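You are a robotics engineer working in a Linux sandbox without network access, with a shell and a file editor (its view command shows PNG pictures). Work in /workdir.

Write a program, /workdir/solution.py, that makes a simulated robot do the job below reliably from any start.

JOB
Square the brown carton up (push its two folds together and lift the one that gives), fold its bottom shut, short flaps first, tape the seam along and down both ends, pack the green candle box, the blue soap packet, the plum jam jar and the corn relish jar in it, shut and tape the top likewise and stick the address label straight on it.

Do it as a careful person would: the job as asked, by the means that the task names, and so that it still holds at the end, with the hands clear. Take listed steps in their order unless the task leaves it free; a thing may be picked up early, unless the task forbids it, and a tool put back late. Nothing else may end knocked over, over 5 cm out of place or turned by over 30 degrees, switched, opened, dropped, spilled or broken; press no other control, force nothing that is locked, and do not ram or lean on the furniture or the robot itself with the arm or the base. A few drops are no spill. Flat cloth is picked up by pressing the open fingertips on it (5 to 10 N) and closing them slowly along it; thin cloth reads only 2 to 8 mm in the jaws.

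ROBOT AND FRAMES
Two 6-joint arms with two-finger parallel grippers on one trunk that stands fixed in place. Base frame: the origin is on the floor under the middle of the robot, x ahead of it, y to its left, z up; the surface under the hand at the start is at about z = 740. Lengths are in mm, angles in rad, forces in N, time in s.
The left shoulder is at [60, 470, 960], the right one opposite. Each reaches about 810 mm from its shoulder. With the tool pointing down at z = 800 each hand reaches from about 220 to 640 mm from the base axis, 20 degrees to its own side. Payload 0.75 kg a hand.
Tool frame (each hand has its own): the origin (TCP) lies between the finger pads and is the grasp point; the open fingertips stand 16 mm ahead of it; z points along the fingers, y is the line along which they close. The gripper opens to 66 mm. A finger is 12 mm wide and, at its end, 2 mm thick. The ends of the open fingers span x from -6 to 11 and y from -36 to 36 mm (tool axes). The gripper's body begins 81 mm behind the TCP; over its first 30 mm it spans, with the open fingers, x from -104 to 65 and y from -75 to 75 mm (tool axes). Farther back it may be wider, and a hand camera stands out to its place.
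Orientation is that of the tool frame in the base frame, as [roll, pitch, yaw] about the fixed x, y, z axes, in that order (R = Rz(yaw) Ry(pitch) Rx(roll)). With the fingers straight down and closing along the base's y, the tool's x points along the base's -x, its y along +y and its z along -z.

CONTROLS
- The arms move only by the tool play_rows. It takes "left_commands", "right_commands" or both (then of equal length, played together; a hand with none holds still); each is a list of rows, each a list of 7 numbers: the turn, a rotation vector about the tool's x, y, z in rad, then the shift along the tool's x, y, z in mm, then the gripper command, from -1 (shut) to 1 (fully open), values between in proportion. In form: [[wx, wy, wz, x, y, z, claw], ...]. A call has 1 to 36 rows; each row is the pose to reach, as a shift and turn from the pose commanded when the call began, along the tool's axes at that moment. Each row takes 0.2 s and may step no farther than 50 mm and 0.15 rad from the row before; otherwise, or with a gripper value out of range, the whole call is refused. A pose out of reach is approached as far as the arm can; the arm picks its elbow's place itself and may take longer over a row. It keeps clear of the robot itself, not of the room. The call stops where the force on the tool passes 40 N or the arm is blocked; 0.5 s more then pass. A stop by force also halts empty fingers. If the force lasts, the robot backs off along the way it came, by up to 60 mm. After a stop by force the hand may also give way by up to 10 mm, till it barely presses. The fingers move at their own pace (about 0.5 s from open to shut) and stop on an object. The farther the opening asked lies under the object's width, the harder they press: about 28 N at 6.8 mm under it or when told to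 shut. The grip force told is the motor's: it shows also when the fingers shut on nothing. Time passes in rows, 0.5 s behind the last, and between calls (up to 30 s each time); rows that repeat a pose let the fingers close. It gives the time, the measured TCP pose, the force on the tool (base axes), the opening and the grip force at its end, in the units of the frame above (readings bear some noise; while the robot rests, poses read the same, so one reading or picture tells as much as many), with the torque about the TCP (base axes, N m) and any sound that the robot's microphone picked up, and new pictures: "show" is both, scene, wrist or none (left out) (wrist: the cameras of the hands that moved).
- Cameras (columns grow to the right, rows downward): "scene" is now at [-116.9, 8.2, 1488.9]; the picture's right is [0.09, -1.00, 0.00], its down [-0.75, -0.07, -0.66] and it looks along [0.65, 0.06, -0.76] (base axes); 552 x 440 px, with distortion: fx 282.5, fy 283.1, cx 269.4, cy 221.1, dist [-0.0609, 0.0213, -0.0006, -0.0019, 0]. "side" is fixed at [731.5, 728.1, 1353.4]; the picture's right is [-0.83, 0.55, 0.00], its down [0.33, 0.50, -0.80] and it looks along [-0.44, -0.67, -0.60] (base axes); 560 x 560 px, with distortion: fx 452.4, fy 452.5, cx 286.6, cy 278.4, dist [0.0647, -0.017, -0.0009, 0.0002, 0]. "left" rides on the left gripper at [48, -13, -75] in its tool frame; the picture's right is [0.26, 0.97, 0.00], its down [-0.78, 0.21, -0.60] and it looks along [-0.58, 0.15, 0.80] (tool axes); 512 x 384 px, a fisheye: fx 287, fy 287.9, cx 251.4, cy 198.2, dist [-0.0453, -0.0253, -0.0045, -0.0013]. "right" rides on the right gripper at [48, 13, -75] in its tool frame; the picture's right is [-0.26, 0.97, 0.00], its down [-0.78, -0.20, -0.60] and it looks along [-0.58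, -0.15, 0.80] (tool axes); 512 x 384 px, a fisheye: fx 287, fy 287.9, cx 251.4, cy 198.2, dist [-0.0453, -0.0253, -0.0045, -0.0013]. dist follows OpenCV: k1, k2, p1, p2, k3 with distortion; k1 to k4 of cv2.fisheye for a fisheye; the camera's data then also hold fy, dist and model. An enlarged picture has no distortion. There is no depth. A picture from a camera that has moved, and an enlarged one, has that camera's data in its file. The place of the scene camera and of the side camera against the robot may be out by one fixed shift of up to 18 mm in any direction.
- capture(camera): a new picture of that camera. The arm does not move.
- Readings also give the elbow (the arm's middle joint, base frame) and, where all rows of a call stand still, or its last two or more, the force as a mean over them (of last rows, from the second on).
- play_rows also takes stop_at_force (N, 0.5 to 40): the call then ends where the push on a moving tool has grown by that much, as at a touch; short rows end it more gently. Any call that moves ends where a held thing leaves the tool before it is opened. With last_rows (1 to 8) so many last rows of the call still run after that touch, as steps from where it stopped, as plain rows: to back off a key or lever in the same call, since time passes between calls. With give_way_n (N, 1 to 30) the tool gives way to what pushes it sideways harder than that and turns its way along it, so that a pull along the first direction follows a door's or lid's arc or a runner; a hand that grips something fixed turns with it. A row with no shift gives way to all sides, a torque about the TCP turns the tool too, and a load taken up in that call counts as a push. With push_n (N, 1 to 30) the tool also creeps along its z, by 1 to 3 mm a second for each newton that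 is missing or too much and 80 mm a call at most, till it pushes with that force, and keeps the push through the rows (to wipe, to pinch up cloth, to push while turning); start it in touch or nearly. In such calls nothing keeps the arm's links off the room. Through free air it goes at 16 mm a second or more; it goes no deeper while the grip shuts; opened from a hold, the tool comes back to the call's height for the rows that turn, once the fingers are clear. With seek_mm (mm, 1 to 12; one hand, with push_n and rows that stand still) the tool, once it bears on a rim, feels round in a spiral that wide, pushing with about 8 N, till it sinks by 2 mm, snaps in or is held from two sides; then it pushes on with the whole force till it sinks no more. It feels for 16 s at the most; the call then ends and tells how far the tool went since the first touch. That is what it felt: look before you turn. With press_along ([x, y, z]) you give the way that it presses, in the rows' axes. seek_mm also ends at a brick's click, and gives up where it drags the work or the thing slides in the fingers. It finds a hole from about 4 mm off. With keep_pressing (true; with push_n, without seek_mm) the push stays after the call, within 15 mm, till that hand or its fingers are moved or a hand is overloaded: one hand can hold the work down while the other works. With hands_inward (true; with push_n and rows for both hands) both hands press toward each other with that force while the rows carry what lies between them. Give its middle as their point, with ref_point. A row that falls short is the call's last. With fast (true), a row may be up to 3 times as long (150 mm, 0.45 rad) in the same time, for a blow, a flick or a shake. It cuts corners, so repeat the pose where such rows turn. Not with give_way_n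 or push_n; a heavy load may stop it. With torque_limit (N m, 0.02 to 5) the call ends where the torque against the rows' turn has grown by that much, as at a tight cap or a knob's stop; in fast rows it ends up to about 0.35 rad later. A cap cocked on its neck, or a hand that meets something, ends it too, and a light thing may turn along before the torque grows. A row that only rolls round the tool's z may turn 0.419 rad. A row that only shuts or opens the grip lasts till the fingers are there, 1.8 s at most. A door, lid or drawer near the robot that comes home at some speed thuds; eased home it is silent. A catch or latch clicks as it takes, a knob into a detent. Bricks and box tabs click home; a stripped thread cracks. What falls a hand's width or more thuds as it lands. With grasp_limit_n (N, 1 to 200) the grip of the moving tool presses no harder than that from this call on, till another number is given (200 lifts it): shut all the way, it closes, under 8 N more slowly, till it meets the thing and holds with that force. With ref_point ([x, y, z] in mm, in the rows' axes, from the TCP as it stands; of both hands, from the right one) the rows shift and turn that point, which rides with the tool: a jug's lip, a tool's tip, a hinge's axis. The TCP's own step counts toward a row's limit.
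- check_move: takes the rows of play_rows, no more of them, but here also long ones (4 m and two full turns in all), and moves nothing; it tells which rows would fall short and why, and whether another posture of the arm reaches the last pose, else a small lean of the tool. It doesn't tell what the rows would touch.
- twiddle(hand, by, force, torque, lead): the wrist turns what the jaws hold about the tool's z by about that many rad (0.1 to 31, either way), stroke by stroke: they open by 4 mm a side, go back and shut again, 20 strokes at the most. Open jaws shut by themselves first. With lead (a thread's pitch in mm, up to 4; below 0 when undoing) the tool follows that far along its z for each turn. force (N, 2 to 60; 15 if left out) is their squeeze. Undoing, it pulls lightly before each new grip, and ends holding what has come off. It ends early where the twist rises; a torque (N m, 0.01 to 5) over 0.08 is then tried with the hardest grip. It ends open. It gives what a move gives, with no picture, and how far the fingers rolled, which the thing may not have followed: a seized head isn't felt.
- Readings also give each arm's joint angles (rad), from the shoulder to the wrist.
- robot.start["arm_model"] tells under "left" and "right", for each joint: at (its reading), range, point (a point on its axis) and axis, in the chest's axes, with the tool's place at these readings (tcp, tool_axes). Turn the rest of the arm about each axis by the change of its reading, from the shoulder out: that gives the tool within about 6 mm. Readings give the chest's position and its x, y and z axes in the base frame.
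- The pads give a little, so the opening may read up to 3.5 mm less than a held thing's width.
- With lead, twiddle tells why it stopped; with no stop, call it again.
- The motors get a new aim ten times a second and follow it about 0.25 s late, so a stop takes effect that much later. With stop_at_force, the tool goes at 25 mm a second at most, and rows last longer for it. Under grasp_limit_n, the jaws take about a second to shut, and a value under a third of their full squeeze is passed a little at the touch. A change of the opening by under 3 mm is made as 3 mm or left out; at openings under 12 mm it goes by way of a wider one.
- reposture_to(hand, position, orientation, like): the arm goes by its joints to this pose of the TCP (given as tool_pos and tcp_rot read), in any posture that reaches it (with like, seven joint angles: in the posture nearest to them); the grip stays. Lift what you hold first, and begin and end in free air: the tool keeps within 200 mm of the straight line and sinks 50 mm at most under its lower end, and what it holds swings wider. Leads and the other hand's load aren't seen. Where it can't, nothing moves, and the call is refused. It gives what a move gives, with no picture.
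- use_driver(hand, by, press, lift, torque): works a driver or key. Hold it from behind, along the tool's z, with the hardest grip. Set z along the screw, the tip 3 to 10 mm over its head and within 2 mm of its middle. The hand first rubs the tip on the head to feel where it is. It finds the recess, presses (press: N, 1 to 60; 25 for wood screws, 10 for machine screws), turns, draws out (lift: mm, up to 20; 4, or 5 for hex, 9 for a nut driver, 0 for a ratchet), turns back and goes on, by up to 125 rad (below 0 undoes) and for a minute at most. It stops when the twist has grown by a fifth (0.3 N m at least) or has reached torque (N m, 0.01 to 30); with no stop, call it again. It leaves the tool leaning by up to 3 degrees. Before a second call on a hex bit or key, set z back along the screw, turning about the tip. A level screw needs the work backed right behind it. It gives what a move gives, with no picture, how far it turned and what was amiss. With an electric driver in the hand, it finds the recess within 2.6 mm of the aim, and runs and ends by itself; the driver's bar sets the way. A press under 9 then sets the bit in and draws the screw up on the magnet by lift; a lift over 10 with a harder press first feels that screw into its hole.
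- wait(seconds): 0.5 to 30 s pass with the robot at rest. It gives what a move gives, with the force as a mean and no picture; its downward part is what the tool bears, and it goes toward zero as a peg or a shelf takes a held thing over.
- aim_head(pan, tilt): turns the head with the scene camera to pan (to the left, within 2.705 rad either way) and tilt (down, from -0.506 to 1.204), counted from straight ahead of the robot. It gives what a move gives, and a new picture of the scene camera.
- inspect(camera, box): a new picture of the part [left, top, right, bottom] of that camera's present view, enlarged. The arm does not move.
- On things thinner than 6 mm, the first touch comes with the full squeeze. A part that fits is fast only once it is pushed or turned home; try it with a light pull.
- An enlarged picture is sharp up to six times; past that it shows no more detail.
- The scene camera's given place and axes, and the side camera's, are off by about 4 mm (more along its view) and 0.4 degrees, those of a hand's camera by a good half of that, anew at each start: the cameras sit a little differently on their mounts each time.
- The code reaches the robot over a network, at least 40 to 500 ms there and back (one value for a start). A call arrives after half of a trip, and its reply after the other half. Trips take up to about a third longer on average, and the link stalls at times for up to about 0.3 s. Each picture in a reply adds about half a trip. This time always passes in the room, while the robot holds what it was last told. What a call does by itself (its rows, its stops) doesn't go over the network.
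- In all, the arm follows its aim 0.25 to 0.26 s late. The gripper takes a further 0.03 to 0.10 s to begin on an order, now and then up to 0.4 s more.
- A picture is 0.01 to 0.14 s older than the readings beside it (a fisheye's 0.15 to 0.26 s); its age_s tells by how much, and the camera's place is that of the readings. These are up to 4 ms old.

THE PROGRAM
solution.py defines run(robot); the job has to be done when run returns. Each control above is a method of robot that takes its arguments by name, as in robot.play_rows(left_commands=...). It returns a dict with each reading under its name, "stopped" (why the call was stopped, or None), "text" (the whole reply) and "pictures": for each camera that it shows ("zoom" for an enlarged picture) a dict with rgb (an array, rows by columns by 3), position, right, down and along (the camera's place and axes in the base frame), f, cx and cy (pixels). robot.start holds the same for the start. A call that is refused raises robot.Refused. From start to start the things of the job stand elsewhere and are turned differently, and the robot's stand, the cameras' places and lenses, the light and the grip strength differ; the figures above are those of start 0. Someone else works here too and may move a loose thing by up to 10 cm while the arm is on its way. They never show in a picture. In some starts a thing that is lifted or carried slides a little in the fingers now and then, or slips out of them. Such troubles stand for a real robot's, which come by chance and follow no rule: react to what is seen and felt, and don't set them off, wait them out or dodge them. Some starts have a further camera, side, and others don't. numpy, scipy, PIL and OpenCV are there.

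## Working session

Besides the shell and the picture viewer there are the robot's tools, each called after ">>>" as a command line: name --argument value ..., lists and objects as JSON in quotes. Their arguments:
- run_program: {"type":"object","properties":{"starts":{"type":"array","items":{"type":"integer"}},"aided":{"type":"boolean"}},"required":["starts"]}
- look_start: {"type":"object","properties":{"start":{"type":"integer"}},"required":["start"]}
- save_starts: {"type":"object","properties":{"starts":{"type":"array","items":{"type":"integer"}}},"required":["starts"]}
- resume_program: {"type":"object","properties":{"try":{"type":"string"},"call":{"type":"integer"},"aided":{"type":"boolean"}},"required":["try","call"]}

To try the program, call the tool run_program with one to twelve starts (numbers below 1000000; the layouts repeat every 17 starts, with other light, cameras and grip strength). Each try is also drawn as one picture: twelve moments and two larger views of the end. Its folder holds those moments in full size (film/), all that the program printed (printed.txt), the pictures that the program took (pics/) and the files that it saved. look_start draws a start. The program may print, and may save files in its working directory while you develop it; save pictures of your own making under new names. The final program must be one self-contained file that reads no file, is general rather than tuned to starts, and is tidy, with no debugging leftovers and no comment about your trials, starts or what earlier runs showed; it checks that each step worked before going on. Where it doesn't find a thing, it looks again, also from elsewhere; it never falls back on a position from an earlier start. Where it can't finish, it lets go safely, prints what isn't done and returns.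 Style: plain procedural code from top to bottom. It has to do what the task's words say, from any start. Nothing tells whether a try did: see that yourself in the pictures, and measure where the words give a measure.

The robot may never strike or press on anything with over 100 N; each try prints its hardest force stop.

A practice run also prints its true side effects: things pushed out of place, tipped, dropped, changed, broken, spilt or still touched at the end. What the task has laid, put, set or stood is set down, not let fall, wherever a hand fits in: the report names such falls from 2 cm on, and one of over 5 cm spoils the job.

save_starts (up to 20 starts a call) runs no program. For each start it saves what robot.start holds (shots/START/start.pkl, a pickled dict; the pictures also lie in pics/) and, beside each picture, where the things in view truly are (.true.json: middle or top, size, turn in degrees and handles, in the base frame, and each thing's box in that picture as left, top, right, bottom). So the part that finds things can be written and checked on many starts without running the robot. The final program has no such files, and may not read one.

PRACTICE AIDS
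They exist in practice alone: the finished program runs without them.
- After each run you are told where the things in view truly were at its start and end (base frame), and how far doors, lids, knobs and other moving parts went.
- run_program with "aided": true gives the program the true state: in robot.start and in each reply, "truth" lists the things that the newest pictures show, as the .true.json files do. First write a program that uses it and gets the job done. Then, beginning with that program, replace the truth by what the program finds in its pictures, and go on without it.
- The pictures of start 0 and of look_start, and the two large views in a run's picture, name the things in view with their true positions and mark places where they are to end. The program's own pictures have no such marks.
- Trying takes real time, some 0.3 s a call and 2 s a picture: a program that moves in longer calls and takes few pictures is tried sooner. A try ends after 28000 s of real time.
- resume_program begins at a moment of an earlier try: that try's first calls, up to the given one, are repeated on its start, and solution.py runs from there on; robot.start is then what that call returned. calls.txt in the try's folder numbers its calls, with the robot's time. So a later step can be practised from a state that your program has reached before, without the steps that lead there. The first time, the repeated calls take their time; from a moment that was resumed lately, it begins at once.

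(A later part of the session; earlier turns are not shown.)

```bash
cd /workdir && ls && wc -l core.py model.py sight.py look1.py work*.py dev.py
```

```text
core.py
dev.py
dry.py
dry_more.py
fallback_101.py
final.py
final_solution.py
lib2.py
look1.py
mk.py
model.py
old
pics
runs
shots
sight.py
solution.py
stages.txt
start0
tmp
vis.py
work1.py
work2.py
work3.py
work4.py
work5.py
   545 core.py
    58 model.py
   253 sight.py
   245 look1.py
   453 work1.py
   303 work2.py
   213 work3.py
   125 work4.py
   121 work5.py
   120 dev.py
  2436 total
```

```bash
cd /workdir && cat runs/102_start96/log.txt | cut -c1-260 | head -40; ls runs/102_start96; cat runs/102_start96/calls.txt | head
```

```text
[0 0.0] ===== survey
[1 2.3] TROUBLE the right hand cannot reach [366.   1. 980.] survey:1091 park:545 travel:508 move:282 play:252 commands_for:236
[5 7.5] TROUBLE the right hand cannot reach [366.   1. 980.] survey:1091 park:545 travel:508 move:282 play:252 commands_for:236
[9 12.6] TROUBLE the right hand cannot reach [366.   1. 980.] survey:1091 park:545 travel:508 move:282 play:252 commands_for:236
[13 17.7] TROUBLE the right hand cannot reach [366.   1. 980.] survey:1091 park:545 travel:508 move:282 play:252 commands_for:236
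[16 22.1] TROUBLE given up
calls.txt
film
film.png
forces.pkl
log.txt
pics
printed.txt
solution.py
state.pkl
1 2.3 s play_rows
2 3.6 s play_rows
3 5.0 s play_rows
4 6.6 s play_rows
5 7.5 s play_rows
6 8.7 s play_rows
7 10.1 s play_rows
8 11.8 s play_rows
9 12.6 s play_rows
10 13.8 s play_rows
```

```bash
cd /workdir && cat core.py
```

```text
"""Make up a carton, pack it, tape it shut and label it.

Lengths are in mm and angles in degrees; only joint angles are in rad.
A key is what a hand is to reach: (position, axes, opening of the jaws).
"""
import cv2
import numpy as np
from scipy.spatial.transform import Rotation

HANDS = ('left', 'right')
SIDE = {'left': 1.0, 'right': -1.0}
X, Y, Z = np.eye(3)
TABLE = 740.0
OPEN = 66.0
LIMITS = np.array([[-3.0, 3.0], [-1.78, 1.19], [0.07, 3.07],
                   [-3.0, 3.0], [-1.80, 2.16], [-3.0, 3.0]])
ELBOW = np.array([59.55, 0.0, 300.0])
UPPER_ARM, FOREARM, HAND = np.linalg.norm(ELBOW), 300.0, 199.7
CRANK = np.arctan2(ELBOW[0], ELBOW[2])
STIFFNESS = np.array([150, 265, 265, 60, 90, 22])  # N m per rad

LINK = {}   # the robot and its last reply
ARM = {}    # for each hand: its aim, its command and what it carries
WORLD = {}  # what has been seen


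class Trouble(Exception):
    """A step did not work."""


# ---------------------------------------------------------------- geometry

def sind(a):
    return np.sin(np.radians(a))


def cosd(a):
    return np.cos(np.radians(a))


def unit(v):
    return np.asarray(v, float) / np.linalg.norm(v)


def turn(axis, degrees):
    return Rotation.from_rotvec(unit(axis) * np.radians(degrees)).as_matrix()


def about_z(rad):
    c, s = np.cos(rad), np.sin(rad)
    return np.array([[c, -s, 0], [s, c, 0], [0, 0, 1.0]])


def about_y(rad):
    c, s = np.cos(rad), np.sin(rad)
    return np.array([[c, 0, s], [0, 1.0, 0], [-s, 0, c]])


def rotvec(R):
    return Rotation.from_matrix(R).as_rotvec()


def angle_between(A, B):
    return np.degrees(np.arccos(np.clip((np.trace(A.T @ B) - 1) / 2, -1, 1)))


def heading(yaw):
    return np.array([cosd(yaw), sind(yaw), 0.0])


def yaw_of(v):
    return np.degrees(np.arctan2(v[1], v[0]))


def axes(z, y):
    """Tool axes with the fingers along z, closing as nearly as can be along y."""
    z = unit(z)
    y = unit(y - z * (y @ z))
    return np.column_stack([np.cross(y, z), y, z])


def leaning(toward, lean, flip=1):
    """Fingers down, tips leaning one way and side by side; flip=1 turns the camera that way."""
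    return axes(toward * sind(lean) - Z * cosd(lean), flip * np.cross(toward, Z))


def tips_at(point, R, opening, finger=0):
    """The key that puts one fingertip (finger=1 or -1, along y) or their middle at a point."""
    return point - R @ [2, finger * (opening / 2 + 1), 16], R, opening


def shifted(key, shift, opening=None):
    return key[0] + shift, key[1], key[2] if opening is None else opening


def blend(a, b, t):
    R = a[1] @ Rotation.from_rotvec(rotvec(a[1].T @ b[1]) * t).as_matrix()
    return a[0] + (b[0] - a[0]) * t, R, b[2]


def divide(paths, step, bend):
    """Cut paths that are played together into steps of at most that length and angle."""
    out = {h: [] for h in paths}
    for i in range(1, len(next(iter(paths.values())))):
        size = max(max(np.linalg.norm(p[i][0] - p[i - 1][0]) / step,
                       angle_between(p[i][1], p[i - 1][1]) / bend) for p in paths.values())
        n = max(1, int(np.ceil(size - 1e-6)))
        for h, p in paths.items():
            out[h] += [blend(p[i - 1], p[i], (j + 1) / n) for j in range(n)]
    return out


# -------------------------------------------------------------- kinematics

def shoulder(hand):
    return np.array([60.0, 470.0 * SIDE[hand], 960.0])


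def forward(hand, q):
    s = -SIDE[hand]
    waist = about_z(s * q[0])
    fore = waist @ about_y(q[1] + q[2])
    R = fore @ about_z(s * q[3]) @ about_y(q[4]) @ about_z(s * q[5])
    return shoulder(hand) + waist @ about_y(q[1]) @ ELBOW + FOREARM * fore[:, 2] + HAND * R[:, 2], R


def joint_margin(q):
    return min((q - LIMITS[:, 0]).min(), (LIMITS[:, 1] - q).min())


def postures(hand, position, R):
    """The joint angles, within their ranges, that give this pose."""
    s = -SIDE[hand]
    w = position - HAND * R[:, 2] - shoulder(hand)
    d = np.linalg.norm(w)
    if not 60 < d < UPPER_ARM + FOREARM - 1:
        return []
    waist = np.arctan2(w[1], w[0])
    pitch = np.arctan2(np.hypot(w[0], w[1]), w[2])
    upper = pitch - CRANK - np.arccos((UPPER_ARM**2 + d * d - FOREARM**2) / (2 * UPPER_ARM * d))
    fore = pitch + np.arccos((FOREARM**2 + d * d - UPPER_ARM**2) / (2 * FOREARM * d))
    M = (about_z(waist) @ about_y(fore)).T @ R
    found = [np.array([s * waist, upper, fore - upper, s * np.arctan2(k * M[1, 2], k * M[0, 2]),
                       k * np.arccos(np.clip(M[2, 2], -1, 1)),
                       s * np.arctan2(k * M[2, 1], -k * M[2, 0])]) for k in (1, -1)]
    return [q for q in found if joint_margin(q) > 0]


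def inverse(hand, position, R, near):
    return min(postures(hand, position, R), key=lambda q: np.abs(q - near).sum(), default=None)


def levers(hand, q):
    """How many metres the TCP moves for a radian of each joint."""
    return np.array([forward(hand, q + d)[0] for d in np.eye(6) / 1000]) - forward(hand, q)[0]


def softness(q):
    """How far each joint trails its command through friction, and how far it sags."""
    reach = UPPER_ARM * np.sin(q[1] + CRANK) + FOREARM * np.sin(q[1] + q[2])
    return (np.array([4, 11 + 0.021 * reach, 9.5, 4, 6, 4]) / 1000,
            np.array([0, 0.07 * (reach - 235), 0, 0, 3, 0]) / 1000)


# ---------------------------------------------------------------- readings

def joints(hand):
    return np.delete(np.array(LINK['reply'][hand + '_joint angles'], float), 2) + ARM[hand]['offset']


def reading(hand):
    reply = LINK['reply']
    return (np.array(reply[hand + '_tool_pos'], float),
            Rotation.from_euler('xyz', reply[hand + '_tcp_rot']).as_matrix())


def pose(hand):
    """Where the hand truly is: its reading, put right for the joints' offsets."""
    (position, R), true = reading(hand), forward(hand, joints(hand))
    read = forward(hand, joints(hand) - ARM[hand]['offset'])
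    return position + true[0] - read[0], true[1] @ read[1].T @ R


def gap(hand):
    return LINK['reply'][hand + '_finger_gap']


def aim(hand):
    return ARM[hand]['aim']


def lag(hand, direction):
    """How far the hand stays behind its aim: a measure of how hard it presses."""
    return (aim(hand)[0] - pose(hand)[0]) @ direction


def push(hand, direction):
    return -np.array(LINK['reply'][hand + '_contact_force']) @ direction


def give(hand, direction):
    """How many mm the hand gives way to a newton."""
    return 1000 * np.sum((levers(hand, ARM[hand]['q']) @ direction)**2 / STIFFNESS)


def read_posture(hand):
    q = inverse(hand, *pose(hand), joints(hand))
    return joints(hand) if q is None else q


# ------------------------------------------------------------------ motion

def adopt(hand):
    """Take the measured pose for the commanded one, as the robot does after a stop."""
    arm, q = ARM[hand], read_posture(hand)
    friction, sag = softness(q)
    arm.update(command=reading(hand), aim=(*pose(hand), arm['aim'][2]), q=q, target=q + arm['bias'],
               slack=np.clip((sag - arm['bias']) / friction, -1, 1))


def connect(robot):
    LINK.update(robot=robot, reply=robot.start)
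    for hand in HANDS:
        ARM[hand] = {'aim': (None, None, OPEN), 'bias': np.zeros(6), 'offset': np.zeros(6),
                     'friction': np.array([1, 1, 0.8, 1, 0.9, 1]), 'load': None, 'force': np.zeros(3)}
        adopt(hand)


def commands_for(hand, keys):
    """Commands that lead the soft joints through the keys, and the arm's state after them."""
    arm = dict(ARM[hand])
    out = [(*arm['command'], arm['aim'][2])]
    for position, R, opening in keys:
        q = inverse(hand, position, R, arm['q'])
        if q is None or np.abs(q - arm['q']).max() > 0.7:
            raise Trouble(f'the {hand} hand cannot reach {position.round()}')
        target = q + arm['bias']
        slack = np.clip(arm['slack'] + (target - arm['target']) / 0.001, -1, 1)
        arm.update(q=q, target=target, slack=slack, aim=(position, R, opening))
        friction, sag = softness(q)
        strain = levers(hand, q) @ arm['force'] / STIFFNESS if arm['force'].any() else 0
        lead = arm['friction'] * friction * slack - sag + strain
        out.append((*forward(hand, target - arm['offset'] + lead), opening))
    return out, arm


def play(keys, step=25.0, bend=6.0, **options):
    """Move through {hand: [key, ...]}, by at most step mm and bend degrees a row."""
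    count = max(len(k) for k in keys.values())
    wanted = divide({h: [aim(h), *k, *[k[-1]] * (count - len(k))] for h, k in keys.items()},
                    step, bend)
    planned = {h: commands_for(h, k) for h, k in wanted.items()}
    path = divide({h: p[0] for h, p in planned.items()}, 49.0, 8.45)
    total = len(next(iter(path.values())))
    size = int(np.ceil(total / np.ceil(total / 36)))
    ARM.update({h: p[1] for h, p in planned.items()})
    for first in range(0, total, size):
        rows = {}
        for h in path:
            p0, R0 = ARM[h]['command']
            part = path[h][first:first + size]
            rows[h + '_commands'] = [[*map(float, (*rotvec(R0.T @ R), *R0.T @ (p - p0))),
                                      float(np.clip(w / 33 - 1, -1, 1))] for p, R, w in part]
            ARM[h]['command'] = part[-1][:2]
        reply = LINK['reply'] = LINK['robot'].play_rows(**rows, **options)
        LINK['heard'] = LINK.get('heard', '') + ''.join(
            line for line in reply['text'].split('\n') if 'heard' in line)
        short = [h for h in path if h + ' hand out of reach' in reply['text']]
        for h in path if reply['stopped'] else short:
            adopt(h)
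        if short:
            raise Trouble(f'the {short[0]} hand fell short')
        if reply['stopped']:
            if 'held thing' not in reply['stopped'] or any(ARM[h]['load'] is not None for h in path):
                raise Trouble(reply['stopped'])
            row = first + int(reply['stopped'].split('row ')[1].split()[0].strip(':')) - 1
            return play({h: k[row * len(k) // total:] for h, k in wanted.items()},
                        step, bend, **options)


def move(hand, *keys, **options):
    play({hand: keys}, **options)


def nudge(hand, shift, opening=None, **options):
    move(hand, shifted(aim(hand), shift, opening), **options)


def withdraw(hand, distance, **options):
    nudge(hand, -distance * aim(hand)[1][:, 2], **options)


def jaws(hand, opening, **options):
    move(hand, *[shifted(aim(hand), 0, opening)] * 3, **options)


def settle(*hands):
    """Correct the joints until the hands stand where they are aimed.

    What a joint is off after it has turned back is half put down to its friction.
    """
    before = {h: ARM[h]['slack'] for h in hands}
    for _ in range(3):
        off = [h for h in hands if np.linalg.norm(pose(h)[0] - aim(h)[0]) > 1.6
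               or angle_between(pose(h)[1], aim(h)[1]) > 1.2]
        if not off:
            return
        for hand in off:
            arm, error = ARM[hand], ARM[hand]['q'] - read_posture(hand)
            error[np.abs(error) < 0.0015] = 0
            share, before[hand] = np.where(arm['slack'] * before[hand] < 0, 0.5, 0.05), arm['slack']
            bias = np.clip(arm['bias'] + (1 - share) * error, -0.04, 0.04)
            arm.update(friction=np.clip(arm['friction'] + share * error * arm['slack'] / softness(arm['q'])[0], 0.4, 1.5),
                       bias=bias, target=arm['q'] + bias, slack=np.where(error, np.sign(error), arm['slack']))
        play({h: [aim(h)] for h in off})


def rest(hand):
    """Aim at where the hand is, so that the joints' friction holds it there."""
    command = ARM[hand]['command']
    adopt(hand)
    ARM[hand].update(command=command, slack=np.zeros(6))
    move(hand, aim(hand))


def feel(directions, reach, step=3.0):
    """Step along {hand: direction} until each hand meets something; say whether they did."""
    def effort(hand):
        return np.array([lag(hand, directions[hand]) / 3.5, push(hand, directions[hand]) / 7])

    least = {h: effort(h) for h in directions}
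    for _ in range(int(reach / step)):
        play({h: [shifted(aim(h), step * directions[h])] for h in least})
        least = {h: np.minimum(e, effort(h)) for h, e in least.items()}
        for hand in [h for h, e in least.items() if (effort(h) - e).sum() > 1.5]:
            del least[hand]
            rest(hand)
        if not least:
            break
    return not least


def bear(hand, force, direction=-Z):
    """Press with that many newtons, also through the moves that follow, until ease is called."""
    for _ in range(6):
        lack = force - push(hand, direction)
        if abs(lack) < 2.5:
            return
        ARM[hand]['force'] = np.clip(ARM[hand]['force'] @ direction + 0.8 * lack, -20, force + 12) * direction
        move(hand, aim(hand))


def ease(*hands):
    for hand in hands:
        ARM[hand]['force'] = np.zeros(3)


# ---------------------------------------------------------------- planning

def block(centre, size, R=np.eye(3)):
    return np.asarray(centre, float), np.asarray(size, float) / 2, R


def distance_to_block(points, thing):
    centre, half, R = thing
    d = np.abs((points - centre) @ R) - half
    return np.linalg.norm(np.maximum(d, 0), axis=-1) + np.minimum(d.max(-1), 0)


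ROOM = {'table': block([500, 0, TABLE - 100], [2000, 3000, 200]),
        'stand': block([-5, 0, 790], [400, 1400, 116])}


def hand_balls(opening):
    """Balls (x, y, z, radius) that stand for the hand, in tool axes."""
    finger = ((-3, 2, 13, 3), (8, 2, 13, 3), (-5, 4, 0, 6), (9, 4, 0, 6), (-10, 7, -20, 8),
              (11, 7, -20, 8), (-17, 13, -42, 10), (13, 13, -42, 10), (0, 12, -62, 16))
    balls = [(x, s * (opening / 2 + y), z, r) for s in (1, -1) for x, y, z, r in finger]
    balls += [(x, s * y, -87, 14) for s in (1, -1) for x in (-10, 10) for y in (12, 37, 62)]
    balls += [(49, 0, -75, 16), (-45, 0, -110, 15), (-76, 0, -103, 25), (-100, 0, -103, 25),
              (0, 0, -122, 33), (0, 0, -160, 33), (0, 0, -200, 33)]
    return np.array(balls, float)


def arm_balls(hand, Q, opening):
    """Centres and radii of the balls that stand for the arm and its load in the postures Q."""
    Q, s = np.atleast_2d(Q), -SIDE[hand]
    upper = Rotation.from_euler('ZY', np.c_[s * Q[:, 0], Q[:, 1]])
    fore = Rotation.from_euler('ZY', np.c_[s * Q[:, 0], Q[:, 1] + Q[:, 2]])
    R = (fore * Rotation.from_euler('ZYZ', np.c_[s * Q[:, 3], Q[:, 4], s * Q[:, 5]])).as_matrix()
    elbow = (shoulder(hand) + upper.apply(ELBOW))[:, None]
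    wrist = elbow + fore.apply(FOREARM * Z)[:, None]
    balls = hand_balls(opening)
    if ARM[hand]['load'] is not None:
        balls = np.vstack([balls, ARM[hand]['load']])
    t = np.arange(1, 7)[None, :, None] / 6
    centres = [wrist + np.einsum('nij,mj->nmi', R, balls[:, :3] + HAND * Z),
               wrist + (elbow - wrist) * t, elbow + (shoulder(hand) - elbow) * t[:, :3]]
    return np.concatenate(centres, 1), np.r_[balls[:, 3], 40, 40, 28, 28, 30, 40, 35, 35, 35]


def clearances(hand, Q, opening, skip=()):
    """For each thing, how far the arm keeps from it in each of the postures Q."""
    centres, radii = arm_balls(hand, Q, opening)
    out = {}
    for name, thing in {**ROOM, **WORLD['blocks']}.items():
        if name not in skip:
            out[name] = (distance_to_block(centres, thing) - radii).min(1)
    if 'arm' not in skip:
        other = HANDS[hand == 'left']
        theirs, their_radii = arm_balls(other, ARM[other]['q'], aim(other)[2])
        d = np.linalg.norm(centres[:, :, None] - theirs, axis=3) - radii[:, None] - their_radii
        out['arm'] = d.min((1, 2)) - 10
    return out


def clearance(hand, Q, opening, skip=()):
    return np.array(list(clearances(hand, Q, opening, skip).values()))


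def trace(hand, keys, q):
    """The postures along the keys from q on, or None where the arm cannot follow."""
    out = [q]
    for position, R, _ in divide({hand: keys}, 30, 7)[hand]:
        q = inverse(hand, position, R, out[-1])
        if q is None or np.abs(q - out[-1]).max() > 0.6:
            return None
        out.append(q)
    return np.array(out)


def rate(hand, options, skip=('carton', 'arm'), held=False):
    """Of some lists of keys, the one with most to spare: its marks, number and first posture.

    With held, the arm has to begin in the kind of posture that it has now.
    """
    found = [(-1000, None, None)]
    for i, keys in enumerate(options):
        for q in postures(hand, *keys[0][:2]):
            change = np.abs(q - ARM[hand]['q'])
            Q = None if held and change[3:].max() > 1.5 else trace(hand, keys, q)
            if Q is None:
                continue
            room = clearances(hand, Q, max(k[2] for k in keys), skip)
            room['table'] = 2.5 * room['table'] + 15
            room = np.min(list(room.values()))
            spare = min(0.2, *map(joint_margin, Q))
            bent = min(0.35, np.abs(Q[:, 4]).min(), 1.5 * (Q[:, 2].min() - CRANK))
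            found.append((50 * spare + 30 * bent + min(room, 15) - 0.25 * change.sum() - 0.1 * i, i, q))
    return max(found, key=lambda f: f[0])


def choose(hand, options, skip=('carton', 'arm'), held=False):
    _, number, q = rate(hand, options, skip, held)
    if q is None:
        raise Trouble(f'the {hand} hand cannot reach {options[0][0][0].round()}')
    return number, q


def room_along(hand, keys, thing):
    """How far the arm keeps from a thing along the keys."""
    Q = trace(hand, keys, choose(hand, [keys])[1])
    return clearances(hand, Q, max(k[2] for k in keys))[thing].min()


def joint_line(a, b):
    """Postures from a to b; while the wrist is nearly straight, it is the only joint to move."""
    nodes = [a, b]
    if a[4] * b[4] < 0 or abs(a[4]) < 0.1:
        q = a if abs(a[4]) < 0.25 else a + (b - a) * a[4] / (a[4] - b[4])
        nodes[1:1] = [np.r_[q[:4], np.clip(end[4], -0.25, 0.25), q[5]] for end in (a, b)]
    line = np.vstack([np.linspace(p, q, int(max(*np.abs(q - p) / 0.07, np.abs(q - p)[:3].sum() / 0.1)) + 2)[1:]
                      for p, q in zip(nodes, nodes[1:])])
    return line[np.abs(line[:, 4]) > 0.001]


def free_way(hand, goal, opening):
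    """Postures that lead round the things to the goal posture."""
    start, rng, best = ARM[hand]['q'], np.random.default_rng(0), None
    room_start, room_goal = clearance(hand, [start, goal], opening).T[:, :, None] - 2
    for i in range(500):
        spread = min(0.5, 0.1 + i / 300) * np.array([0.7, 0.6, 0.7, 1, 1, 1])
        vias = [np.clip(start + (goal - start) * t + rng.normal([0, -0.15, 0, 0, 0, 0], spread),
                        LIMITS[:, 0] + 0.1, LIMITS[:, 1] - 0.1)
                for t in ([], [0.5], [0.1, 0.9])[min(i, 1 + i % 2)]]
        nodes = [start, *vias, goal]
        path = np.vstack([joint_line(a, b) for a, b in zip(nodes, nodes[1:])])
        need = np.minimum(25, np.minimum(room_start + 60 * np.abs(path - start).max(1),
                                         room_goal + 60 * np.abs(path - goal).max(1)))
        lack = max(0, (need - clearance(hand, path, opening)).max())
        twist = np.abs(np.diff(path[:, 3]))[np.abs(path[1:, 4]) < 0.2].sum()
        cost = len(path) + 20 * lack + 8 * twist
        if best is None or cost < best[0]:
            best = cost, lack, path
        if best[1] == 0 and (i == 0 or i > 40):
            break
    if best[1] > 15:
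        raise Trouble(f'no free way for the {hand} hand')
    return best[2]


def travel(hand, goal, opening, step=48):
    """Go round the things to the goal posture."""
    ARM[hand]['bias'] = np.zeros(6)
    for _ in range(5):
        path = free_way(hand, goal, max(opening, aim(hand)[2]))
        try:
            move(hand, *[(*forward(hand, q), opening) for q in path], step=step, bend=8)
        except Trouble as trouble:
            if 'fell short' not in str(trouble):
                raise
        if np.abs(joints(hand) - goal).max() < 0.3:
            return
        ARM[hand]['q'] = read_posture(hand)
    raise Trouble(f'the {hand} arm does not take the posture')


def approach(options, look, skip=('carton', 'arm')):
    """Bring each hand to the start of its best list of keys, look again, and return the lists.

    options gives each hand a function that makes the lists from what was last seen.
    """
    for _ in range(4):
        picked = {}
        for hand, make in options.items():
            lists = make()
            picked[hand], q = choose(hand, lists, skip)
            travel(hand, q, lists[picked[hand]][0][2])
        look()
        keys = {hand: make()[picked[hand]] for hand, make in options.items()}
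        if all(np.linalg.norm(k[0][0] - aim(h)[0]) < 18 and trace(h, k, ARM[h]['q']) is not None
               for h, k in keys.items()):
            play({h: k[:1] for h, k in keys.items()})
            settle(*keys)
            return keys
    raise Trouble('the work does not stay put')


def park(*hands):
    """Stand clear of the work and of the head camera's view."""
    for hand in hands:
        out = heading(15 * SIDE[hand])
        position = shoulder(hand) + 260 * out + 130 * Z
        q = max(postures(hand, position, leaning(out, 0, -1)), key=joint_margin)
        travel(hand, q, aim(hand)[2])
```

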